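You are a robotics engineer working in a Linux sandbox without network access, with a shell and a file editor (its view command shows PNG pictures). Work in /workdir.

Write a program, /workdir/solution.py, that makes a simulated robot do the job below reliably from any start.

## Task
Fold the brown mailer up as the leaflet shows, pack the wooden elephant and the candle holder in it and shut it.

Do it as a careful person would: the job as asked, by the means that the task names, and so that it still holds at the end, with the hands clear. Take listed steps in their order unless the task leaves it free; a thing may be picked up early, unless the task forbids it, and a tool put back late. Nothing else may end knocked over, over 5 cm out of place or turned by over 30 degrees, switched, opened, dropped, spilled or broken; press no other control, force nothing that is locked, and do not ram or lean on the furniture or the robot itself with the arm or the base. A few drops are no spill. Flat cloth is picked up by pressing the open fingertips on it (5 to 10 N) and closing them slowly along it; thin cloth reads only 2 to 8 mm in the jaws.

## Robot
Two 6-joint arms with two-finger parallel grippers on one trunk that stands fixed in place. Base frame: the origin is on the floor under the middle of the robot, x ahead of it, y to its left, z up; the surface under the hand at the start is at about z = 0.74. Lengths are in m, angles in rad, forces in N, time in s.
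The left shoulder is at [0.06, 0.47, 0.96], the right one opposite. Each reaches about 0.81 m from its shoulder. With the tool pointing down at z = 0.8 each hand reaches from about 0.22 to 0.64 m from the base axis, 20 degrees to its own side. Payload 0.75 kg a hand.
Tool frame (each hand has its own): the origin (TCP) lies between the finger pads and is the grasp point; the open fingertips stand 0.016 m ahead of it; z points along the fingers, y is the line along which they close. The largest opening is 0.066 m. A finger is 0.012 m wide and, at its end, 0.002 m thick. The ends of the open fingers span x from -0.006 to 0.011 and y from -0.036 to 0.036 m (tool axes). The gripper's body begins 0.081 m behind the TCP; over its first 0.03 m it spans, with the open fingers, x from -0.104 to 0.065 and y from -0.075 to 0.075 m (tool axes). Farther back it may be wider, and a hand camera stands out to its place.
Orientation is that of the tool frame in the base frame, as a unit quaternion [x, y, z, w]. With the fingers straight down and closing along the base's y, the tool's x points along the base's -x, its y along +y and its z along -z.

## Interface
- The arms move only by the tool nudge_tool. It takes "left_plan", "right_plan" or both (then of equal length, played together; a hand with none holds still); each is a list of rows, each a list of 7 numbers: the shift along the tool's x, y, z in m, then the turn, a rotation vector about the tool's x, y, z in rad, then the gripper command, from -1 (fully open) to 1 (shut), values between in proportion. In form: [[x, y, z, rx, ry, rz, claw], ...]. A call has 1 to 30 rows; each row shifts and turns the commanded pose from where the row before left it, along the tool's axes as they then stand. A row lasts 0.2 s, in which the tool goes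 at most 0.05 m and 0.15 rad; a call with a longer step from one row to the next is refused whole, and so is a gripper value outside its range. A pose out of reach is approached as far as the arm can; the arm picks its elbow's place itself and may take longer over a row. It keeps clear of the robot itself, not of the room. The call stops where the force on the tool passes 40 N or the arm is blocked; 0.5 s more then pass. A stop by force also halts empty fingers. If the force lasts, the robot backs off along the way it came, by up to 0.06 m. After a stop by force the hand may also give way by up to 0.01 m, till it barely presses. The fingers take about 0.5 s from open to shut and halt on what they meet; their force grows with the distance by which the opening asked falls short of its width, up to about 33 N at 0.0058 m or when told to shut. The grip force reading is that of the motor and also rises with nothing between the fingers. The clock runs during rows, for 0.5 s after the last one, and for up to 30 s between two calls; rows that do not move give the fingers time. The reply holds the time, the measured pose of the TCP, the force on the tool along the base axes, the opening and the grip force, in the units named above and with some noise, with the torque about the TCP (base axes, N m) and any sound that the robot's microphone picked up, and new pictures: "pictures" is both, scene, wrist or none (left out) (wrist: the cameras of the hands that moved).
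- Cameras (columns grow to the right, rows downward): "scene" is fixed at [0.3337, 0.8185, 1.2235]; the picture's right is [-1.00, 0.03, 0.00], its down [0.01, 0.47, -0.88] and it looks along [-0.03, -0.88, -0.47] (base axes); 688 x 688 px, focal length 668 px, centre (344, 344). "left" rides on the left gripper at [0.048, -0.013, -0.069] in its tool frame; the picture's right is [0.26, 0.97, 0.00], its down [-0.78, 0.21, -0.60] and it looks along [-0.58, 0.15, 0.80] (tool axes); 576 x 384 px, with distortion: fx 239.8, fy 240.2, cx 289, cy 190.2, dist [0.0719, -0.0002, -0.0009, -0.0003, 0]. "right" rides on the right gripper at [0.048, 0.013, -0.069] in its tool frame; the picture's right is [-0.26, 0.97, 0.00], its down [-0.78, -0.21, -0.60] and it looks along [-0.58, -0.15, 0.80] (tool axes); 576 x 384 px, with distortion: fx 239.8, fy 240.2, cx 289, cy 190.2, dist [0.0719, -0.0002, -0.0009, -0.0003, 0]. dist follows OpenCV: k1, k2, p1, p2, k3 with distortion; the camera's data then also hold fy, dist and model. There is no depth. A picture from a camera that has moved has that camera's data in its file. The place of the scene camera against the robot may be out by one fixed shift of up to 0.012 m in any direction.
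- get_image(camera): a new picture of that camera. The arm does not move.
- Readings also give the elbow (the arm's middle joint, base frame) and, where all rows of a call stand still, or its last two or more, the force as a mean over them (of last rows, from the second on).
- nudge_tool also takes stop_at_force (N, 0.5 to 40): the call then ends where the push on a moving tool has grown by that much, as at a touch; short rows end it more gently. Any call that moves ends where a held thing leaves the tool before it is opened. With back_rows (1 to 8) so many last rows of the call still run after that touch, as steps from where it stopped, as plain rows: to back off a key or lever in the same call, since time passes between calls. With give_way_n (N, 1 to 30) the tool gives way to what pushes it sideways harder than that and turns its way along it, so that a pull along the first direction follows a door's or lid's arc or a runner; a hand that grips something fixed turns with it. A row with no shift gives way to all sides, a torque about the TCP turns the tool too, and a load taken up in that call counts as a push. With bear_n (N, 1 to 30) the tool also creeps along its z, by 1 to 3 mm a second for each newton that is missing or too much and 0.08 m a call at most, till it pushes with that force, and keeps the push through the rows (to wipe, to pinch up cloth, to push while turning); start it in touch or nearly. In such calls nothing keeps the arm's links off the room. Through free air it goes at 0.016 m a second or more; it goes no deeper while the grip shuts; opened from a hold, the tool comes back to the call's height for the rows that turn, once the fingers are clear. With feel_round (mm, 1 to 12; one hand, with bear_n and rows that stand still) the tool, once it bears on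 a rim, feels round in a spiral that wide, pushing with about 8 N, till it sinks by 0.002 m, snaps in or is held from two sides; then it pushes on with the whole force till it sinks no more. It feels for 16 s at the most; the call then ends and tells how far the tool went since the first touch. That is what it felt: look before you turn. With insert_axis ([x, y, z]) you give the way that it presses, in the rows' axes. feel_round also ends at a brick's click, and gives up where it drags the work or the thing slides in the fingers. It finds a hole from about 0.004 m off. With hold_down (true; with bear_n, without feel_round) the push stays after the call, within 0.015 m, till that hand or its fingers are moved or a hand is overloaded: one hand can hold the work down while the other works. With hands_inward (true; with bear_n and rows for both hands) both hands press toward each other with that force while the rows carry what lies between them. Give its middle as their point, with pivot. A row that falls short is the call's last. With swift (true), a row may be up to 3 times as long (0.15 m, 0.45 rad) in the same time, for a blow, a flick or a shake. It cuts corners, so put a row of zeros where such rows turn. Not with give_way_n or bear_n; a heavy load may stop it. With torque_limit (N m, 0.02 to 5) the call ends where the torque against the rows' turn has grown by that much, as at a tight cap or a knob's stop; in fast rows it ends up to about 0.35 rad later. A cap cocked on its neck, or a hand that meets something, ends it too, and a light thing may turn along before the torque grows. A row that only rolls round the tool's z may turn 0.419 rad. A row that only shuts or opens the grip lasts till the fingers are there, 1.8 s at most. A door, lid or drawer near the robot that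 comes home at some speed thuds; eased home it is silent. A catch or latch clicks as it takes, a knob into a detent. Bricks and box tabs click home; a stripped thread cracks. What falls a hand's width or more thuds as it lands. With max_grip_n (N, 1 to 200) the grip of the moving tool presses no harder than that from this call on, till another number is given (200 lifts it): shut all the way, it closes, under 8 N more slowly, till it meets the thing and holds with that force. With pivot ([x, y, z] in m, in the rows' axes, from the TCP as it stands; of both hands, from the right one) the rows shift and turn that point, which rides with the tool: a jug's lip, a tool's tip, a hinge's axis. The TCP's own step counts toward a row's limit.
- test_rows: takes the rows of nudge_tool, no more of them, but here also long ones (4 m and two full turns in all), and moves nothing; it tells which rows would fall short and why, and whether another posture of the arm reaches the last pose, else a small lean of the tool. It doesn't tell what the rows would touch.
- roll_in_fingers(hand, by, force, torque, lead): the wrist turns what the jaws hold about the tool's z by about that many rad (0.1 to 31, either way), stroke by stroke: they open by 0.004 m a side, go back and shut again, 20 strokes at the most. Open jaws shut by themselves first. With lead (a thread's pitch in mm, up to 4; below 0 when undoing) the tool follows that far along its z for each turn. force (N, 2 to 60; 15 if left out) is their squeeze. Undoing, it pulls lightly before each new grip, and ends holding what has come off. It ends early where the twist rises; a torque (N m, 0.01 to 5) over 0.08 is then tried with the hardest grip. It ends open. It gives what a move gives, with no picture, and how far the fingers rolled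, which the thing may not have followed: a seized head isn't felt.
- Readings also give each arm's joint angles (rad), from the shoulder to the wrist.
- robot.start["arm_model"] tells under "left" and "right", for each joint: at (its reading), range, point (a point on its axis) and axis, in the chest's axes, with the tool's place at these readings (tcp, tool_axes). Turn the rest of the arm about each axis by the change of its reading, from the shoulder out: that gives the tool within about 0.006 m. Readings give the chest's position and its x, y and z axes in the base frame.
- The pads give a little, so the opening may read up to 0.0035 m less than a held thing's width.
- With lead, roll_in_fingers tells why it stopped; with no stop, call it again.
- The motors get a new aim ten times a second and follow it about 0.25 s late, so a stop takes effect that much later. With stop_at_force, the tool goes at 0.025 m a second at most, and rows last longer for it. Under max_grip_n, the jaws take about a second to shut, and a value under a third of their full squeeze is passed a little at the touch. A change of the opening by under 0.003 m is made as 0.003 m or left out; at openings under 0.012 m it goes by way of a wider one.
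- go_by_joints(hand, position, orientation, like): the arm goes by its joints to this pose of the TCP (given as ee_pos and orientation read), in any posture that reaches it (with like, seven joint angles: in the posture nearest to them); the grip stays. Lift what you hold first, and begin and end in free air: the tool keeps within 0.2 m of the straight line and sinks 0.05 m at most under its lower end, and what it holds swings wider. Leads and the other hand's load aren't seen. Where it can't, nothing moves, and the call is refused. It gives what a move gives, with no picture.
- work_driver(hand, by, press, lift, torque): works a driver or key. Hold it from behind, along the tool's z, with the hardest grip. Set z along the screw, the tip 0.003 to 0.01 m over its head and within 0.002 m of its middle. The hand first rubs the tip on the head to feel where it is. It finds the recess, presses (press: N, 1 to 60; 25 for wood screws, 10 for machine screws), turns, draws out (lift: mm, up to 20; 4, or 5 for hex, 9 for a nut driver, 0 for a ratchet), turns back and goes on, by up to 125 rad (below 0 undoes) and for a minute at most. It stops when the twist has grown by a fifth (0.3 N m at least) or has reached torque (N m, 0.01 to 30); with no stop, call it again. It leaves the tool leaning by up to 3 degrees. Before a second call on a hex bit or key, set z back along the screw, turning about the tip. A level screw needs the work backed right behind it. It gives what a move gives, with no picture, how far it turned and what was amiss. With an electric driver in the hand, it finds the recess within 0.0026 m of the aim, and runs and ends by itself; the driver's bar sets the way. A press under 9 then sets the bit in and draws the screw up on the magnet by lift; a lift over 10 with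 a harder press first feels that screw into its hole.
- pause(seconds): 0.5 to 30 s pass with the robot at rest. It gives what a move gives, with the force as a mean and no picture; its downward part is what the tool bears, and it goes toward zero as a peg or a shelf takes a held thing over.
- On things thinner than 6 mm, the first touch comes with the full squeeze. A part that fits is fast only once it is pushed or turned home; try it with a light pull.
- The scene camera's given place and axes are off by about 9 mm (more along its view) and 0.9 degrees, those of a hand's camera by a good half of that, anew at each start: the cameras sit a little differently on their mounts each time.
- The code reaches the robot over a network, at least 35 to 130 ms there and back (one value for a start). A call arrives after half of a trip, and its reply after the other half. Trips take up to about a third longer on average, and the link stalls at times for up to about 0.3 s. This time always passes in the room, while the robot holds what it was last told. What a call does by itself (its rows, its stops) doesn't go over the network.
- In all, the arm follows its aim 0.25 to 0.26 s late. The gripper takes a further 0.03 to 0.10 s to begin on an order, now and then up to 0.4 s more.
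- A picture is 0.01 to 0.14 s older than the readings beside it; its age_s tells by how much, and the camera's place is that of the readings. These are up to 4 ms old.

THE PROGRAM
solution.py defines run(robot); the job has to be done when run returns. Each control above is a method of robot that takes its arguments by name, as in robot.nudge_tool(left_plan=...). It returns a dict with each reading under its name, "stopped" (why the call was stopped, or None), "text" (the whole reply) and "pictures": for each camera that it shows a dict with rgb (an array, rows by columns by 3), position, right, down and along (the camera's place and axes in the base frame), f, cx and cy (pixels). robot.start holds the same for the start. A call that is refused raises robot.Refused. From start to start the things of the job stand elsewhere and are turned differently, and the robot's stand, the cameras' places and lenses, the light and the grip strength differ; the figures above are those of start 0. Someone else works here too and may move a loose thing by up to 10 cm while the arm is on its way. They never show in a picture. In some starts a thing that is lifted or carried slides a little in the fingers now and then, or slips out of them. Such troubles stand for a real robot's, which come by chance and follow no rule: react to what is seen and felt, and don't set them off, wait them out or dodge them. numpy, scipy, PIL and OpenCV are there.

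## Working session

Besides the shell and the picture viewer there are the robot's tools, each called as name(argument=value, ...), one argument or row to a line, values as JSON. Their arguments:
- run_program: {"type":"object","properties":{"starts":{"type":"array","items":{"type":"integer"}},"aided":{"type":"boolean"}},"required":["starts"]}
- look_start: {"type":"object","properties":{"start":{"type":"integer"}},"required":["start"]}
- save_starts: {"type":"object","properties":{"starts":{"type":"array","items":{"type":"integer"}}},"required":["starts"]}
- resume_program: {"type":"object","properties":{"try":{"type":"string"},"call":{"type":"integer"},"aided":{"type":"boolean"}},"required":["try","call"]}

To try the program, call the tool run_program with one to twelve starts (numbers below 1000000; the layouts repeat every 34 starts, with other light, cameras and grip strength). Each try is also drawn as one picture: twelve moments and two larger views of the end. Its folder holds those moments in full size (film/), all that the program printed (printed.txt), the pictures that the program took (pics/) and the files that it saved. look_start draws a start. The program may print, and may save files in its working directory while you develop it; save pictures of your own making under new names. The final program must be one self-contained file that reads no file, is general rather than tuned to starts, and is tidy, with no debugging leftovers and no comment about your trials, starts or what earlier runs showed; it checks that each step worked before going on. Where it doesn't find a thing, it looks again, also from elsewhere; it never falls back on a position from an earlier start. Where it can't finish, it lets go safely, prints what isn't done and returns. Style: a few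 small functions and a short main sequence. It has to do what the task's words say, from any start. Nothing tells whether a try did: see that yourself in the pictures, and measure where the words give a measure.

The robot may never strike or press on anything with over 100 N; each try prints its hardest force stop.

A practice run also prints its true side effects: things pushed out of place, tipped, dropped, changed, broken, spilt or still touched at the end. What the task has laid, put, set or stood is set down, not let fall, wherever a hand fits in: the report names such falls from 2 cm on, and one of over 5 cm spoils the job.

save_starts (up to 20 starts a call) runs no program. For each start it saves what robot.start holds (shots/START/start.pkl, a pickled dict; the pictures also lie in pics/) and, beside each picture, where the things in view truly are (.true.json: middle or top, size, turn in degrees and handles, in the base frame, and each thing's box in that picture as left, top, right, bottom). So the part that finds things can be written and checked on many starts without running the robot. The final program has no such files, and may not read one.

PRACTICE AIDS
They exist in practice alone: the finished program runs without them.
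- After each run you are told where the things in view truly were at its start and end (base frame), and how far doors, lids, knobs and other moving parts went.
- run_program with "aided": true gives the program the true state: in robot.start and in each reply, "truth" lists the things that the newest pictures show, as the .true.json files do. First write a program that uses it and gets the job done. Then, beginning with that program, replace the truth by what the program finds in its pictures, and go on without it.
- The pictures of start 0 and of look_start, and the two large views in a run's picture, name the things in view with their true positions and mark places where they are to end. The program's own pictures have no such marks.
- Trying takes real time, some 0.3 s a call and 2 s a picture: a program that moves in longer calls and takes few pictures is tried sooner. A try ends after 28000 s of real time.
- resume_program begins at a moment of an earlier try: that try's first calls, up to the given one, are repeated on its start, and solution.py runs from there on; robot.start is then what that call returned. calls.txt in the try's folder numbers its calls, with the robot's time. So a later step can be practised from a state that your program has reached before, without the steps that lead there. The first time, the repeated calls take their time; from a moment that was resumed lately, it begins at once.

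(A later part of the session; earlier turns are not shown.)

resume_program(
  try="079_start31",
  call=355,
  aided=true,
)

```text
start 31: the program ran to its end; ended at 1092 s after 328 calls; force stops 0; side effects: gift box front is still touched; picture: runs/082_start31/film.png
truly, at the start (base frame, m): brown mailer middle [0.309, 0.039, 0.741], turned -74.0 degrees; wooden elephant middle [0.398, 0.346, 0.748], turned -159.0 degrees; brown mailer inside top [0.313, 0.04, 0.743], turned -74.0 degrees; candle holder middle [0.346, -0.274, 0.75], turned -100.0 degrees; brown mailer left back ear middle [0.362, 0.175, 0.741], turned to 0.0 degrees (shut 90.0, open 0.0); brown mailer left lid wing middle [0.452, 0.188, 0.741], turned to 0.0 degrees (shut 90.0, open 0.0); brown mailer right wall top middle [0.352, -0.113, 0.741], turned to 0.0 degrees (shut 90.0, open 0.0); brown mailer right inner wall middle [0.361, -0.145, 0.741], turned to 0.0 degrees (shut 90.0, open 0.0); brown mailer right outer wall middle [0.343, -0.081, 0.741], turned to -0.0 degrees (shut 90.0, open 0.0); brown mailer left outer wall middle [0.275, 0.158, 0.741], turned to -0.0 degrees (shut 90.0, open 0.0); brown mailer back wall middle [0.395, 0.063, 0.741], turned to -0.0 degrees (shut 90.0, open 0.0); brown mailer left wall top middle [0.266, 0.191, 0.741], turned to 0.0 degrees (shut 90.0, open 0.0); brown mailer right front ear middle [0.256, -0.097, 0.741], turned to -0.0 degrees (shut 90.0, open 0.0); brown mailer lid middle [0.48, 0.087, 0.741], turned to -0.0 degrees (shut 90.0, open 0.0); brown mailer left inner wall middle [0.257, 0.223, 0.741], turned to 0.0 degrees (shut 90.0, open 0.0); brown mailer right back ear middle [0.425, -0.049, 0.741], turned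 to 0.0 degrees (shut 90.0, open 0.0)
truly, at the end (base frame, m): brown mailer middle [0.397, -0.006, 0.741], turned -91.0 degrees; wooden elephant middle [0.321, 0.442, 0.748], turned -157.0 degrees; brown mailer inside top [0.401, -0.006, 0.743], turned -91.0 degrees; candle holder middle [0.306, -0.455, 0.75], turned -100.0 degrees; brown mailer right front ear middle [0.333, -0.12, 0.771], turned to 0.5 degrees (shut 90.0, open 0.0); brown mailer front wall middle [0.335, -0.004, 0.772], turned to 83.8 degrees (shut 90.0, open 0.0); brown mailer right outer wall middle [0.394, -0.13, 0.742], turned to 0.0 degrees (shut 90.0, open 0.0); brown mailer right wall top middle [0.393, -0.164, 0.742], turned to -0.0 degrees (shut 90.0, open 0.0); brown mailer back wall middle [0.463, -0.007, 0.772], turned to 78.0 degrees (shut 90.0, open 0.0); brown mailer right back ear middle [0.467, -0.123, 0.768], turned to -17.1 degrees (shut 90.0, open 0.0); brown mailer right inner wall middle [0.393, -0.197, 0.742], turned to 0.0 degrees (shut 90.0, open 0.0); brown mailer right lid wing middle [0.478, -0.112, 0.858], turned to 0.1 degrees (shut 90.0, open 0.0); brown mailer lid middle [0.481, -0.008, 0.857], turned to 0.0 degrees (shut 90.0, open 0.0); brown mailer left front ear middle [0.349, 0.109, 0.772], turned to 25.9 degrees (shut 90.0, open 0.0); brown mailer left outer wall middle [0.4, 0.118, 0.742], turned to 0.0 degrees (shut 90.0, open 0.0); brown mailer left back ear middle [0.473, 0.107, 0.768], turned to -17.4 degrees (shut 90.0, open 0.0)
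truly, parts that move: brown mailer left back ear turns from 90 (shut) to 0 (open) degrees: 0 at the start, -20.6 to 0 on the way, -17.4 at the end; brown mailer left lid wing turns from 90 (shut) to 0 (open) degrees: 0 at the start, 0 to 19.1 on the way, 19 at the end; brown mailer right wall top turns from 90 (shut) to 0 (open) degrees: 0 at the start, -0.1 to 0 on the way, -0 at the end; brown mailer right inner wall turns from 90 (shut) to 0 (open) degrees: 0 at the start, 0 to 0 on the way, 0 at the end; brown mailer right outer wall turns from 90 (shut) to 0 (open) degrees: -0 at the start, -0 to 0.3 on the way, 0 at the end; brown mailer left outer wall turns from 90 (shut) to 0 (open) degrees: -0 at the start, -0 to 0.3 on the way, 0 at the end; brown mailer back wall turns from 90 (shut) to 0 (open) degrees: -0 at the start, -0 to 84.6 on the way, 78 at the end; brown mailer left wall top turns from 90 (shut) to 0 (open) degrees: 0 at the start, -0.1 to 0 on the way, -0.1 at the end
```

```bash
cd /workdir; grep -v 'look q' runs/082*/out.txt | cut -c1-190
```

```text
#360 main:1484 |l e[2 0 0] F[ 2 -3  2] w12 stopped in row 7 (left hand): the held thing left the tool; the commanded pose is now the measured one || F=64 B=82
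30 0 1 near w25.8 F51.3 t0 z-1 | 12 w12.5 F64.0 t2 z-0 | closed w3.5 F81.7 t1 z-1 | pressed 33.9 w3.5 F83.2 t0 z-0 |
#381 main:1484 |r e[-1  0  1] F[1 2 0] w11 stopped in row 8 (right hand): the held thing left the tool; the commanded pose is now the measured one || F=66
30 0 -1 near w25.5 F53.1 t0 z2 | 12 w11.3 F65.5 t1 z1 | closed w3.8 F81.9 t0 z-2 | pressed 33.6 w4.1 F81.7 t0 z-1 |
#402 main:1484 |l e[-1  0 -2] F[ 1 -1  0] w11 stopped in row 7 (left hand): the held thing left the tool; the commanded pose is now the measured one || F=68
30 0 1 near w25.5 F49.3 t0 z-3 | 12 w11.0 F67.9 t1 z-2 | closed w3.5 F81.4 t2 z-2 | pressed 30.9 w2.3 F86.9 t0 z0 |
#424 main:1484 |r e[-2 -1 -2] F[-3 -3 -1] w12 stopped in row 8 (right hand): the held thing left the tool; the commanded pose is now the measured one || F=67
30 0 -1 near w26.1 F51.3 t0 z-2 | 12 w11.6 F67.6 t0 z-2 | closed w3.5 F82.1 t0 z-4 | pressed 30.1 w2.3 F85.8 t0 z0 |
30 0 1 near w25.8 F51.9 t0 z-1 | 12 w12.5 F63.3 t2 z1 | closed w3.5 F81.5 t1 z-0 | pressed 34.6 w2.6 F84.4 t0 z0 |
30 0 -1 near w25.5 F53.0 t0 z-0 | 12 w12.2 F66.0 t1 z-2 | closed w3.2 F81.3 t2 z-0 | pressed 32.7 w3.5 F82.1 t0 z0 |
30 1 1 near w25.5 F53.1 t0 z0 | 14 w13.9 F59.2 t2 z-1 | soft w2.6 F84.3 t3 z5 | closed w2.3 F84.6 t3 z5 | pressed 38.4 w2.3 F87.7 t0 z0 |
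30 1 -1 near w25.5 F53.1 t0 z-1 | 14 w13.0 F62.2 t2 z0 | soft w2.6 F83.1 t3 z3 | closed w2.3 F84.1 t3 z4 | pressed 37.1 w2.0 F88.1 t0 z-0 |
30 1 1 near w24.6 F53.1 t0 z-0 | 14 w13.9 F59.2 t2 z1 | soft w2.6 F84.7 t3 z4 | closed w2.3 F84.6 t3 z4 | pressed 38.2 w2.0 F88.4 t0 z0 |
30 1 -1 near w25.8 F51.7 t0 z-1 | 14 w13.9 F59.0 t4 z3 | soft w2.9 F83.0 t3 z3 | closed w2.3 F84.3 t3 z4 | pressed 37.3 w2.3 F88.0 t0 z-0 |
#578 main:1493 |l e[ 2 -2 13] F[-4  6 17] w3  || F=87
#579 main:1495 |l e[ 4 -2 17] F[-3  8 22] w3  || 
30 1 1 near w25.5 F53.1 t0 z2 | 14 w15.7 F53.1 t1 z2 | soft w5.8 F70.4 t0 z5 | closed w3.5 F80.5 t0 z7 | pressed 46.9 w2.9 F86.1 t0 z0 |
30 1 -1 near w25.5 F53.1 t0 z0 | 14 w12.5 F63.8 t1 z-2 | soft w3.8 F78.6 t3 z3 | closed w2.3 F84.0 t3 z3 | pressed 36.8 w2.3 F87.8 t0 z-0 |
34 0 1 near w23.2 F53.1 t0 z-0 | 12 w11.3 F55.4 t1 z1 | closed w5.8 F69.7 t0 z3 | pressed 44.1 w5.8 F70.0 t0 z0 |
34 0 -1 near w23.2 F51.2 t0 z-2 | 12 w11.3 F64.5 t1 z-1 | closed w3.8 F80.9 t1 z-1 | pressed 38.6 w4.3 F80.1 t0 z-0 |
34 0 1 near w22.6 F51.4 t0 z-2 | 12 w11.6 F61.0 t2 z0 | closed w2.3 F85.8 t1 z1 | pressed 40.1 w2.3 F86.4 t0 z-0 |
#678 main:1484 |r e[0 0 0] F[ 0 -3  0] w12 stopped in row 9 (right hand): the held thing left the tool; the commanded pose is now the measured one || F=61
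34 0 -1 near w23.5 F53.1 t0 z1 | 12 w11.6 F61.5 t0 z-2 | closed w3.2 F83.1 t0 z-1 | pressed 40.6 w2.9 F83.8 t0 z0 |
real time 809 sim [1092.0]
```

```bash
cd /workdir; ls; wc -l src/*.py; cat dev/mk.sh; cat dev/e4.py
```

```text
dev
pics
runs
shots
solution.py
src
src_070
src_071
src_077
start0
tab.py
  375 src/a_rig.py
   53 src/b_model.py
  341 src/c_vision.py
  611 src/d_steps.py
 1380 total
#!/bin/bash
# mk.sh [run call] : builds solution.py with dev hooks (dev/extra.py names the extra hook files); with run/call resumes dev/e4.py main
cd /workdir; cat src/a_rig.py src/b_model.py src/c_vision.py src/d_steps.py dev/hook.py $(cat dev/extra.txt) > solution.py
if [ -n "$1" ]; then python - >> solution.py <<P
import pickle,glob,base64
L=pickle.load(open(sorted(glob.glob('runs/$1*'))[0]+'/log.pkl','rb'));print('STATE=%r'%base64.b64encode([r for r in L if r['n']==$2][-1]['state']).decode())
P
cat dev/e4.py >> solution.py; else echo STATE=None >> solution.py; fi
def main(g):
    def st(side,what):
        T=truth(g.reply);return f"{what} w{g.opening(side):.1f} F{T.get('front wall',{}).get('now')} t{T.get('brown mailer',{}).get('tilt')} z{g.lag(side)[2]:.0f} |"
    for w,var in (30,0),(30,0),(30,0),(30,1),(30,1),(30,1),(34,0),(34,0):
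      for side in 1,-1:
        def way(w, gap=0, u=-59, force=0):
            return g.way(side, (u, 60, w), lean(-90, 8, 180), gap, push=down(force))
        let_go(g)
        slope = np.clip(g.fold[FRONT], 35, 90)
        gap, u, back = (OPEN, -59 - (61+w)/2 * cos(slope), 0)
        g.travel(side, way(110, gap, u - back))
        g.go(side, way(70, gap, u), way(w*sin(slope), gap, u))
        g.go(side, way(w * sin(slope), (61 - w) * cos(slope) + 7, u), hold=3);o=[st(side,'near')]
        if var==0:
            g.go(side, way(w + 4, 12, -72), step=3, hold=2);o+=[st(side,'12')]
            g.go(side, way(w + 8, 0, -66), step=3, hold=4)
        else:
            g.go(side, way(w + 6, 14, -72), step=3, hold=2);o+=[st(side,'14')]
            g.go(side, way(w + 10, 14, -72), step=3, hold=1)
            g.go(side, way(w + 10, 0, -72), hold=7,max_grip_n=9);o+=[st(side,'soft')]
            g.go(side, way(w + 10, 0, -72), hold=3,max_grip_n=200)
        g.holder=side;g.fold[FRONT]=90;o+=[st(side,'closed')]
        g.box = np.array([.385, 0, 0])
        g.go(side, way(w + 10), way(w + 4), step=10, turn=0.05)
        for low in range(w, 7, -4):
            g.go(side, way(low), step=4, hold=2)
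            if g.lag(side)[2] > 2.5:
                break
        met = low + g.lag(side)[2]
        g.go(side, way(met + 2, force=6), way(met, force=9));say(w,var,side,*o,st(side,'pressed %.1f'%met))
```

```bash
cd /workdir; sed -n 1,520p src/d_steps.py
```

```text
# ---------------------------------------------------------------- holding the mailer

def down(force):
    return 0, 0, -force


def bear_down(g, sides, way, force):
    """Bring hands down along way(side, w, force), feel at what height the card stops them, and press on it there."""
    g.move({side: [way(side, w) for w in (50, 20, 10, 5, 2)] + [way(side, 0, 2), way(side, 0, 5)] for side in sides}, hold=3)
    met = {side: g.lag(side)[2] for side in sides}
    if max(met.values()) > 12:
        raise Blocked('something is in the way of the fingers')
    g.move({side: [way(side, met[side] + 6 * (1 - t), force * t) for t in (0.5, 0.7, 0.85, 1)] for side in sides})
    return met


@contextmanager
def pinned(g, side, u, v, R, force, gap=0, slant=0, height=3):
    """Keep the card pressed to the table with the finger tips, which come in at a slant if need be."""
    def way(_, w, force=0):
        return g.way(side, (u, v + slant * max(0, w - 8) / 77, height + w), R, gap, push=down(force))

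    g.travel(side, way(side, 85))
    met = bear_down(g, [side], way, force)[side]
    yield
    g.go(side, *[way(side, w) for w in (met, met + 8, 30, 85)])
    g.park(side)


def drag(g, goal, spots):
    """Press each hand on its spot (u, v and lean), and drag the blank under them to that pose."""
    def way(side, w, force=0):
        u, v, R = spots[side]
        return g.way(side, (u, v, 3 + w), rz(-side * g.box[2]) @ R, push=down(force))

    for side in spots:
        g.travel(side, way(side, 85))
    met = bear_down(g, spots, way, 11)
    start, run, ways = g.box, goal - g.box, {side: [g.arm[side].way] for side in spots}
    count = int(np.ceil(max(np.linalg.norm(run[:2]) / 0.008, abs(run[2]) / 0.05, 1)))
    for t in np.arange(1, count + 1) / count:
        g.box = start + run * t
        for side, steps in ways.items():
            step = way(side, met[side], 11)
            pull = step.p - steps[-1].p
            steps.append(step._replace(push=step.push + 6 * pull / max(0.002, np.linalg.norm(pull))))
    g.move(ways)
    g.move({side: [way(side, w, 4), way(side, w), way(side, w + 6), way(side, 85)] for side, w in met.items()})
    g.park(*spots)


def back_stage(g):
    """0 while the back wall lies flat, 1 while it leans, 2 once it stands."""
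    return np.searchsorted([15, 60], g.fold[BACK])


def draw_out(g):
    """Drag the mailer out from under the robot's platform, with one hand in its middle."""
    u, tilt = ((110, 5), (45, 5), (-5, -8))[back_stage(g)]
    drag(g, g.box + [0.06, 0, 0], {LEFT if g.box[1] > 0 else RIGHT: (u, 0, lean(-180, tilt))})


def slide(g, x):
    """Drag the blank toward x by spots that its walls leave free, as far as these stay clear of the platform."""
    def u_at(side, ahead):
        return (1000 * (ahead - g.box[0]) + v * side * np.sin(g.box[2])) / np.cos(g.box[2])

    least, most, v, tilt = ((40, 100, 118, 14), (35, 35, 120, 14), (-5, 20, 190, 35))[back_stage(g)]
    us = {side: min(np.clip(u_at(side, 0.3), least, most), u_at(side, 0.41)) for side in NAME}
    if any(u < u_at(side, 0.26) for side, u in us.items()):
        return draw_out(g)
    goal = [max(x, 0.275 - min(us.values()) / 1000), 0, 0]
    drag(g, goal, {side: (u, v, lean(-90, tilt)) for side, u in us.items()})


def lies_at(g, x, slack=1):
    return np.all(np.abs(g.box - [x, 0, 0]) < slack * np.array([0.01, 0.015, 0.08]))


def place(g, x):
    """See to it that the blank lies square at x before the robot."""
    ensure(g, 'slide the blank into place', lambda: lies_at(g, x), lambda: slide(g, x))


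def hold_front(g, side, v=60, w=30, x=0.385):
    """Take the front wall in one hand, stand it upright, bring the mailer to x and press it on the table there."""
    def way(w, gap=0, u=-59, force=0):
        return g.way(side, (u, v, w), lean(-90, 8, 180), gap, push=down(force))

    if g.holder != side or not lies_at(g, x, 3):
        if side * g.box[2] > 0.2:  # this wrist does not turn so far
            hold_front(g, -side, v, w, x)
        let_go(g)
        slope = np.clip(g.fold[FRONT], 35, 90)
        gap, u, back = (26, -59, 25) if slope > 80 else (OPEN, -59 - 32 * cos(slope) / sin(slope), 0)
        ensure(g, 'draw the mailer out', lambda: way(w, gap, u).p[0] - gap / 2000 > 0.205, lambda: draw_out(g))
        g.travel(side, way(110, gap, u - back))
        g.go(side, way(70, gap, u), way(max(12, w - 61 * (1 - sin(slope))), gap, u))
        g.go(side, way(w, 0, -60), step=5, hold=5)
    elif g.fold[FRONT] > 85:
        return
    g.holder, g.fold[FRONT] = side, 90
    if not 1 < g.opening(side) < 8:
        raise Blocked('the front wall is not in the fingers')
    g.go(side, way(w + 10), step=5, hold=3)  # off the table, the wall comes square in the jaws
    g.box = np.array([x, 0, 0])
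    g.go(side, way(w + 10), way(w + 4), step=10, turn=0.05)
    for low in range(w - 4, 7, -4):
        g.go(side, way(low), step=4, hold=2)
        if g.lag(side)[2] > 2.5:
            break
    met = low + g.lag(side)[2]
    g.go(side, way(met + 2, force=6), way(met, force=9))
    look(g, {FRONT: 88})


def let_go(g):
    side = g.holder
    if side:
        held, latched = g.arm[side].way, bool(g.locked)
        gap, back = (23, 0) if latched else (OPEN, -13)
        ways = [((0, 0, 0), 0), ((back / 2, 0, 0), min(gap, 33)), ((back, 0, 0), gap), ((back, 0, 0), gap),
                ((back, 0, 0), gap), ((back, 0, 50), gap), ((-25, 0, 90), gap)]
        g.go(side, *[g.shifted(side, held, by, gap) for by, gap in ways])
        g.park(side)
        g.holder = 0
        look(g, {FRONT: 90 if latched else 53})


def centre(g, x, slack):
    """Free both hands, with the mailer standing near x before the robot."""
    let_go(g)
    if not lies_at(g, x, slack):
        hold_front(g, LEFT if g.box[2] < 0 else RIGHT, 28, 20, x)
        let_go(g)


def withdraw(g):
    """Bring both hands out of whatever they are in, the working one first."""
    for side in sorted(NAME, key=lambda s: s == g.holder):
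        if np.abs(g.arm[side].q[:3] - PARKED).max() > 0.06:
            way = g.arm[side].way._replace(push=np.zeros(3))
            opened = way._replace(gap=min(OPEN, max(way.gap, g.opening(side)) + 10))
            clear = opened._replace(p=way.p - 0.08 * way.R[:, 2])
            for ways in ((way, opened, opened, opened), (clear,), (clear._replace(p=clear.p + 0.04 * UP),)):
                with suppress(Blocked):
                    g.go(side, *ways, step=15, max_grip_n=200)
            with suppress(Blocked):
                g.park(side)
    g.holder = 0


# ---------------------------------------------------------------- front and back walls

def prise(g, u, hinge, width, top, force):
    """Lift a flat flap on the left by its edge, with the pad of one finger, till it stays a little raised."""
    def way(r, w, push=(0, 0, 0)):
        return g.way(LEFT, (u, hinge + r, w), lean(-90, 8, -90), OPEN, 1, push)

    def arc(a):
        r = width - np.interp(a, [15, 50], [1, 3])
        along, across = np.array([0, cos(a), sin(a)]), np.array([0, -sin(a), cos(a)])
        return way(r * cos(a), r * sin(a), 1.5 * min(a / 25, 1) * across - force * np.interp(a, [20, 45], [1, 0.7]) * along)

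    g.travel(LEFT, way(width + 15, 70))
    g.braced(LEFT, *[way(width + 10, w) for w in (20, 8, 0)], way(width + 6, -1, down(2)), way(width + 2, -1, down(2)),
             *[way(width - 1, -1, (0, -f, -3)) for f in (2, force / 2, force)])
    g.braced(LEFT, *map(arc, np.r_[np.arange(0, 24, 1.5), np.linspace(25, top, (top - 22) // 3)]))
    g.braced(LEFT, way(width + 12, width * sin(top)), way(width + 15, 80))
    g.park(LEFT)


def prise_wing(g):
    place(g, 0.255)
    with pinned(g, RIGHT, 185, 50, lean(-90, 35), 18):
        prise(g, 190, 82, 51, 45, 8.5)


def prise_ear(g):
    place(g, 0.378)
    with pinned(g, RIGHT, -18, 16, lean(-99, 11, 82), 17, slant=20):
        prise(g, -88, 90, 54, 50, 7)


def under_lid(g, angle, v, tilt, lift=0, gap=OPEN):
    """The left hand astride the lid's edge, one finger behind it, with the back wall at that angle."""
    Q = ry(-rad(angle))
    return g.way(LEFT, [59, 0, 0] + Q @ [121, v, lift], Q @ lean(-90, tilt, -90), gap, 1)


def raise_back(g):
    """Slip a finger under the raised wing and the lid, and swing the back wall up by them."""
    def arc(v, *angles):
        return [under_lid(g, a, v, np.interp(a, [0, 10, 30, 50, 90], [60, 68, 88, 100, 110])) for a in angles]

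    if g.fold[BACK] < 8:
        ensure_fold(g, 'lift a wing', lambda: prise_wing(g), 12, {part(LEFT, WING): 20})
    place(g, 0.255)
    with pinned(g, RIGHT, -28, 40, lean(-180, 2), 17):
        g.travel(LEFT, under_lid(g, 0, 160, 60, 80), -1)
        entry = (160, 50), (152, 12), (148, 4), (135, 3), (105, 3)
        g.go(LEFT, *[under_lid(g, 0, v, 60, w) for v, w in entry], under_lid(g, 1, 92, 60, 1), step=12)
        g.go(LEFT, *arc(92, 3, 6, 10, 15, 20, 30, 40, 48, 35, 20, 12), *arc(70, 12, *range(20, 91, 10), 97))
        g.wait(5)
        g.go(LEFT, *arc(70, 85, 70, 55, 45), under_lid(g, 45, 210, 95))
        g.park(LEFT)


def crease_back(g):
    """Bend the back wall far over, so that it springs back to upright."""
    def way(a, v=66, off=4):
        r, heading, tilt, roll = (np.interp(a, [45, 90, 150], x) for x in
                                  ((115, 95, 58), (-105, -128, -130), (80, 80, 45), (-22, 0, -35)))
        return g.way(LEFT, on_panel({BACK: a}, BACK, (59 + r, v, -off)), lean(heading, tilt, roll))

    place(g, 0.315)
    start = g.fold[BACK]
    with pinned(g, RIGHT, -10, 155, lean(-90, 42), 19, OPEN):
        g.travel(LEFT, way(start, 190, 20), -1)
        g.go(LEFT, way(start, 66, 20), *map(way, np.arange(170, start, -10)[::-1]))
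        g.wait(6)
        g.go(LEFT, *map(way, range(150, 74, -15)), way(75, 190))
        g.park(LEFT)


def raise_front(g):
    """Lift the front wall a little by its raised ear, then get a finger under it and swing it up."""
    def by_ear(a, v, w, gap=44):
        Q = ry(rad(a))
        return g.way(LEFT, [-59, 0, 1.5] + Q @ [-38, v, w], Q @ lean(-90, 47, -90) @ ry(rad(-0.3 * a)), gap, 1)

    def under(a, v=78, lift=0):
        R = lean(*(np.interp(a, [10, 60], x) for x in ((-90, -63), (57, 60), (-90, -71))))
        return g.way(LEFT, (-59 - 46 * cos(a) - 6 * sin(a), v, 1 + 46 * sin(a) + lift), R, OPEN, 1)

    if g.fold[FRONT] < 12:
        ensure_fold(g, 'lift an ear', lambda: prise_ear(g), 12, {part(LEFT, FRONT_EAR): 22})
    place(g, 0.378)
    with pinned(g, RIGHT, -18, 16, lean(-99, 11, 82), 17, slant=20):
        g.travel(LEFT, by_ear(0, 170, 70), -1)
        if g.fold[FRONT] < 12:
            g.go(LEFT, by_ear(0, 165, 12), by_ear(0, 155, 3), by_ear(0, 125, 3), by_ear(0, 110, 5), step=12)
            g.go(LEFT, *[by_ear(0, 101, 9, gap) for gap in (44, 36, 28, 20, 12, 4, 0)], hold=3)
            g.go(LEFT, *[by_ear(a, 101, 9, 0) for a in range(4, 41, 4)])
            g.wait(2)
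            g.go(LEFT, *[by_ear(a, 101, 9, 0) for a in (35, 28, 22)], by_ear(20, 103, 6, 20), by_ear(20, 150, 35, 30))
        g.go(LEFT, under(0, 165, 20), under(0, 150, 7), under(0, 105, 6), under(0, 90, 5), under(0, 78, 5), step=12)
        g.go(LEFT, *map(under, (10, 18, *range(25, 106, 10))))
        g.wait(4)
        g.go(LEFT, *map(under, (90, 70, 55, 45)), under(45, 170, 30))
        g.park(LEFT)


# ---------------------------------------------------------------- ears and side walls

def fold_ear(g, side, wall):
    """Bend an ear far in with the shut fingers, so that it springs back to square."""
    hold_front(g, -side)
    if wall == BACK:
        kind, u, bend, top, sweep, give = BACK_EAR, 87, -1, 165, (-45, 158), 15
        stance = (-112, -60), (45, 55), (150, 91)
    else:
        kind, u, bend, top, sweep, give = FRONT_EAR, -81, 1, 145, (-18, 158), 0
        stance = (-68, -103), (50, 51), (-27, -119)
    ear = part(LEFT, kind)

    def way(a, r=38):
        fold = {wall: g.fold[wall] - np.interp(a, [95, 150], [0, give]), ear: a}
        return g.way(side, on_panel(fold, ear, (u, 90 + r, -4)), lean(*(np.interp(a, sweep, x) for x in stance)))

    start = np.clip(g.fold[part(side, kind)], -26, 0) - 19
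    g.travel(side, g.shifted(side, way(start, 80), (0, 0, 60)), bend)
    g.go(side, way(start, 50), way(start), *map(way, np.r_[0:101:10, np.linspace(110, top, 5)]))
    g.wait(5)
    g.go(side, *map(way, (140, 120, 100, 85, 70)), g.shifted(side, way(70), (0, 70, 60)))
    g.park(side)


def square_back(g):
    """Push the back wall upright again, and pinch the raised wing flat."""
    def way(a, v=72, lift=0, gap=OPEN):
        return under_lid(g, a, v, np.interp(a, [50, 90], [90, 112]), lift, gap)

    hold_front(g, RIGHT)
    start = g.fold[BACK]
    g.travel(LEFT, way(start, 190, -10), -1)
    g.go(LEFT, way(start, 72, -10), *map(way, np.linspace(start + 5, 96, 3)))
    g.go(LEFT, *[way(96, 86, -2, gap) for gap in (66, 50, 35, 20, 8, 0)], hold=8)
    g.go(LEFT, way(92, 86, -2, 20), way(88, 86, -2, 50), way(84, 86, -6), under_lid(g, 84, 210, 92, -30))
    g.park(LEFT)


def beside(g, side, v, w, tilt, gap=OPEN, swing=0, u=-10, push=(0, 0, 0)):
    """The outer finger's tip at (v, w), the jaws across the side wall and swung aside from the lid."""
    return g.way(side, (u, v, w), lean(-90, tilt, -90) @ ry(-rad(swing)), gap, 1, push)


def raise_side(g, side):
    """Lift the mailer to get a finger under the side strip, swing that up, and crease it at the wall's top."""
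    def up(a):
        return beside(g, side, 93.3 + 102 * cos(a) + 2 * sin(a), 1 + 102 * sin(a), np.interp(a, [0, 50], [57, 70]))

    def over(a):
        return beside(g, side, 94 - 38 * sin(a), 66 + 38 * cos(a), np.interp(a, [0, 115], [70, 40]),
                      swing=np.interp(a, [40, 110], [0, 20]))

    hold_front(g, -side)
    held = g.arm[-side].way
    g.travel(side, beside(g, side, 250, 60, 57))
    g.go(-side, g.shifted(-side, held, (0, 0, 22)))
    g.go(side, *[beside(g, side, v, w, 57) for v, w in ((245, 14), (235, 6), (215, 5), (195, 5))], step=12)
    g.go(-side, g.shifted(-side, held, (0, 0, 0)), held, step=8)
    g.go(side, *map(up, (4, 8, 12, 20, 30, 45, 60, 70, 80, 90)))
    g.go(side, *map(over, (30, 50, 70, 85, 100)), step=8)
    g.wait(4)
    g.go(side, *[beside(g, side, *at) for at in ((70, 100, 60), (120, 110, 65), (185, 80, 70), (215, 90, 70))])
    g.park(side)


def roll_side(g, side):
    """Roll the inner wall over the ears between both fingers, pinch it home and draw its tabs into their slots."""
    def jaws(outer, inner, u=7, swing=28, push=(0, 0, 0)):
        dv, dw = np.subtract(inner, outer)
        return beside(g, side, *outer, np.degrees(np.arctan2(dw, -dv)), min(OPEN, np.hypot(dv, dw)), swing, u, push)

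    def on_ridge(w, force=0):
        return g.way(side, (0, 90, w), lean(-90, 68, -90), push=down(force), tip=(2, 9.5, -3))

    roll = (((97, 40), (75, 96)), ((97, 40), (60, 90)), ((97, 38), (50, 72)), ((97, 30), (43, 52)),
            ((96, 18), (44, 32)), ((96, 11), (52, 18)), ((96, 8), (60, 10)))
    hold_front(g, -side)
    g.travel(side, beside(g, side, 215, 90, 70))
    g.go(side, jaws((185, 40), (163, 96), -10, 0), jaws((160, 40), (138, 96), -10, 0))
    g.go(side, *[jaws(*tips, np.interp(i, [3, 6], [-10, 7]), np.interp(i, [1.4, 4.2], [0, 28]))
                 for i, tips in enumerate(roll)], step=10, turn=0.06)
    g.go(side, *[jaws((96, 10), (v, 10), push=(0, (v - 60) * 0.3, 0)) for v in (68, 74, 80)], step=5)
    pinch = jaws((95, 10), (84, 10))._replace(gap=0)
    g.go(side, pinch, hold=5)
    g.go(side, pinch, hold=5, max_grip_n=7)
    g.go(side, *[g.shifted(side, pinch, (0, 0, -d), push=down(2 * d)) for d in (1, 2, 3, 4)], hold=3)
    g.go(side, pinch._replace(gap=23), hold=4)
    g.go(side, g.shifted(side, pinch, (-35, 0, 72), 23), on_ridge(95), on_ridge(72), max_grip_n=200)
    g.go(side, on_ridge(65, 5), on_ridge(65, 10), on_ridge(65, 15), on_ridge(65, 18), hold=2)
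    g.go(side, on_ridge(65), on_ridge(110))
    g.park(side)


# ---------------------------------------------------------------- the things to pack

def over_spot(spot, w, heading, gap):
    """The finger tips w over a place on the table, the jaws across the heading."""
    R = lean(heading, -10)
    return Way(np.r_[spot, TABLE + w / 1000] - R @ [0.002, 0, 0.016], R, gap, np.zeros(3))


def lower(g, side, *ways):
    g.go(side, *ways)
    if np.linalg.norm(g.lag(side)) > 7:
        raise Blocked('something is in the way')


def pick(g, thing, spot, axis):
    """Look at the thing from just above until it lies as last seen, and grip it; gives the hand, place and heading."""
    def along(near):
        return near + long * ((axis - near + 90) % 180 - 90)

    side, long = LEFT if spot[1] > 0 else RIGHT, thing.size[0] > thing.size[1]
    heading = along(-40 * side)
    g.travel(side, over_spot(spot, 90, heading, OPEN))
    for _ in range(5):
        heading = along(heading)
        g.go(side, over_spot(spot, 90, heading, OPEN), hold=2)
        seen = sight(shoot(g, side), thing)
        if seen is None:
            raise Blocked(f'the {thing.name} is gone')
        moved, (spot, axis) = np.linalg.norm(seen[0] - spot), seen
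        if moved < 0.004 and (not long or abs(sin(axis - heading)) < 0.12):
            break
    lower(g, side, *[over_spot(spot, w, heading, OPEN) for w in (30, 20, 14, 9, 4)])
    g.grip(side, 0, hold=5, max_grip_n=15)
    if not thing.grip[0] < g.opening(side) < thing.grip[1]:
        raise Blocked(f'the {thing.name} is not in the fingers')
    return side, spot, heading


def set_down(g, side, spot, heading):
    g.go(side, over_spot(spot, 12, heading, 0), over_spot(spot, 4, heading, 0), step=15)
    g.grip(side, OPEN, max_grip_n=200)
    g.go(side, over_spot(spot, 90, heading, OPEN))
    g.park(side)


def set_aside(g, thing, seen):
    """Carry the thing, just off the table, out of the way of the folding."""
    side, spot, heading = pick(g, thing, *seen)
    g.go(side, over_spot(spot, 12, heading, 0))
    set_down(g, side, np.array([0.31, 0.45 * side]), heading)


def pack(g, thing):
    """Carry the thing, low as long as may be, to its place in the mailer; take it back if that is not free."""
    def way(u, w, gap=0):
        return g.way(side, (u, side * thing.berth, w), lean(-180, -10), gap)

    centre(g, 0.385, 2)
    side, spot, heading = pick(g, thing, *search(g, thing))
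    loose = g.opening(side) + 8
    near = g.way(side, (-25, 200, 0), np.eye(3)).p[:2]
    turn = np.linspace(heading, np.degrees(g.box[2]) - 180 * side, 5)
    path = [over_spot(spot + (near - spot) * t, w, a, 0) for t, w, a in zip((0, 0.3, 0.6, 0.85, 1), (25, 25, 25, 50, 85), turn)]
    g.go(side, *path)
    if g.opening(side) < 10:
        raise Blocked(f'the {thing.name} has slipped out')
    try:
        lower(g, side, way(-10, 85), way(-5, 70), way(-3, 48))
        lower(g, side, way(0, 20), way(0, 13), way(0, 7))
    except Blocked:
        g.go(side, way(-10, 85), *path[::-1])
        set_down(g, side, spot, heading)
        raise
    g.grip(side, loose, max_grip_n=200)
    g.go(side, way(-8, 60, loose), way(-25, 120, loose))
    g.park(side)


# ---------------------------------------------------------------- the lid

def fold_wing(g, side):
    """Push a wing in, low down where the lid does not give, and nip it against the lid."""
    def jaws(u, v, gap, push=(0, 0, 0)):
        return g.way(side, (u, v, 95), lean(-90, 78), gap, -1, push)

    def arc(a):
        u, force = 59 - 28 * sin(a) + 2.5 * cos(a), np.interp(a, [0, 20, 80, 110], [0, 4, 3, 0])
        return jaws(u, 82 + 28 * cos(a) + 2.5 * sin(a), np.interp(a, [30, 70], [0, 1]) * max(0, 72 - u),
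                    (-force * cos(a), -force * sin(a), 0))

    hold_front(g, -side, 28, 20, 0.36)
    g.travel(side, jaws(78, 180, 0), -1)
    g.go(side, arc(-35), arc(0))
    g.braced(side, *map(arc, (10, 20, *range(30, 121, 15))), jaws(34, 54, 38), step=6)
    g.go(side, jaws(47, 54, 14), step=3, hold=3)
    g.wait(5)
    g.go(side, jaws(34, 56, 36), jaws(32, 90, 38), jaws(32, 160, 38))
    g.park(side)


def fold_tuck(g):
    """Pinch the tuck flap and bend it. It is left short of square, so that it will press on the front wall."""
    def way(a, gap=0, back=0):
        Q, t = folded({BACK: 90, LID: g.fold[LID], TUCK: a})[TUCK]
        along = -np.array([cos(55), sin(55), 0])
        R = np.column_stack([np.cross(-UP, along), -UP, along])
        return g.way(LEFT, Q @ ([248.6, 45, 0] - along * back) + t, Q @ R, gap)

    hold_front(g, RIGHT, 28, 20, 0.36)
    start = g.fold[TUCK]
    g.travel(LEFT, way(start, 43, 70), -1)
    g.go(LEFT, way(start, 43, 20), way(start, 43))
    g.grip(LEFT, 0)
    g.go(LEFT, *map(way, np.linspace(start, 115, 10)[1:]))
    g.wait(2)
    g.go(LEFT, way(105), way(90), way(70), way(66, 26), way(66, 26), way(66, 26, 70))
    g.park(LEFT)


def reopen(g):
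    """Swing a lid that has missed back up, from under its tuck flap."""
    def way(a, v=55, off=5):
        return g.way(LEFT, on_panel({**g.fold, LID: a}, TUCK, (260, v, off)), lean(-90, 75))

    start = g.fold[LID]
    with pinned(g, RIGHT, -20, 90, lean(-90, 55), 8, height=63):
        g.travel(LEFT, way(start, 170, 12), -1)
        g.go(LEFT, way(start, 55, 12), *map(way, np.linspace(start, -28, 9)))
        g.wait(5)
        g.go(LEFT, way(-10), way(10), way(25), way(25, 170))
        g.park(LEFT)
    look(g, {LID: 10, TUCK: 55})


def shut(g):
    """Bring the lid down with one finger while the other holds the tuck flap in, then press it home."""
    def on_lid(lid, back, tilt, gap, force=0, shift=(0, 0, 0)):
        at = on_panel({BACK: 90, LID: lid}, LID, (234.6 - back, 22, -1.5)) + shift
        return g.way(LEFT, at, ry(-rad(tilt)) @ lean(-90, 30), gap, 1, down(force), (8.5, 0, 16))

    def astride(lid, tuck, back, ahead, force=5, spare=0, off=0):
        fold = {BACK: 90, LID: lid, TUCK: tuck}
        span = on_panel(fold, LID, (234.6 - back, 0, -1.5)) - on_panel(fold, TUCK, (234.6 + ahead, 0, -1.5))
        tilt, gap = np.degrees(np.arctan2(span[2], span[0])), np.linalg.norm(span)
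        shift = span / gap * spare / 2 + ([0, 0.6, 0] - ry(-rad(tilt)) @ lean(-90, 30)[:, 2]) * off
        return on_lid(lid, back, tilt, min(OPEN, gap + spare), force, shift)

    if g.fold[LID] < 30:
        centre(g, 0.36, 0.7)
    let_go(g)
    if g.fold[LID] > 30 and g.fold[LID] + g.fold[TUCK] < 155:
        reopen(g)
    start = g.fold[LID]
    if start < 55:
        path = [(15, 103, 32, 42), (30, 115, 42, 40), (45, 126, 44, 37), (55, 128, 44, 35, 4)]
        first = (start, 90, np.interp(start, [0, 30], [24, 42]), 42)
        g.travel(LEFT, astride(*first, 0, 16, 65), 1)
        g.go(LEFT, astride(*first, 0, 16, 40), astride(*first, 3, 16), astride(*first, 3))
        g.go(LEFT, *[astride(*at) for at in path if at[0] > start], step=8)
        g.go(LEFT, astride(64, 127, 44, 35, 4), astride(68, 122, 44, 28, 4), astride(72, 113, 44, 22, 4), step=4)
        g.go(LEFT, on_lid(74, 44, 11, 52, 4), on_lid(76, 44, 10, OPEN, 5), step=2)
    else:
        g.travel(LEFT, on_lid(start, 44, 10, OPEN, shift=70 * UP), 1)
        g.go(LEFT, on_lid(start, 44, 10, OPEN))
    g.go(LEFT, on_lid(82, 44, 10, OPEN, 8), on_lid(90, 44, 10, OPEN, 10), step=8)
    g.wait(6)
    g.go(LEFT, on_lid(90, 44, 10, OPEN), on_lid(90, 44, 10, OPEN, shift=70 * UP))
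    g.park(LEFT)
    g.wait(3)
```

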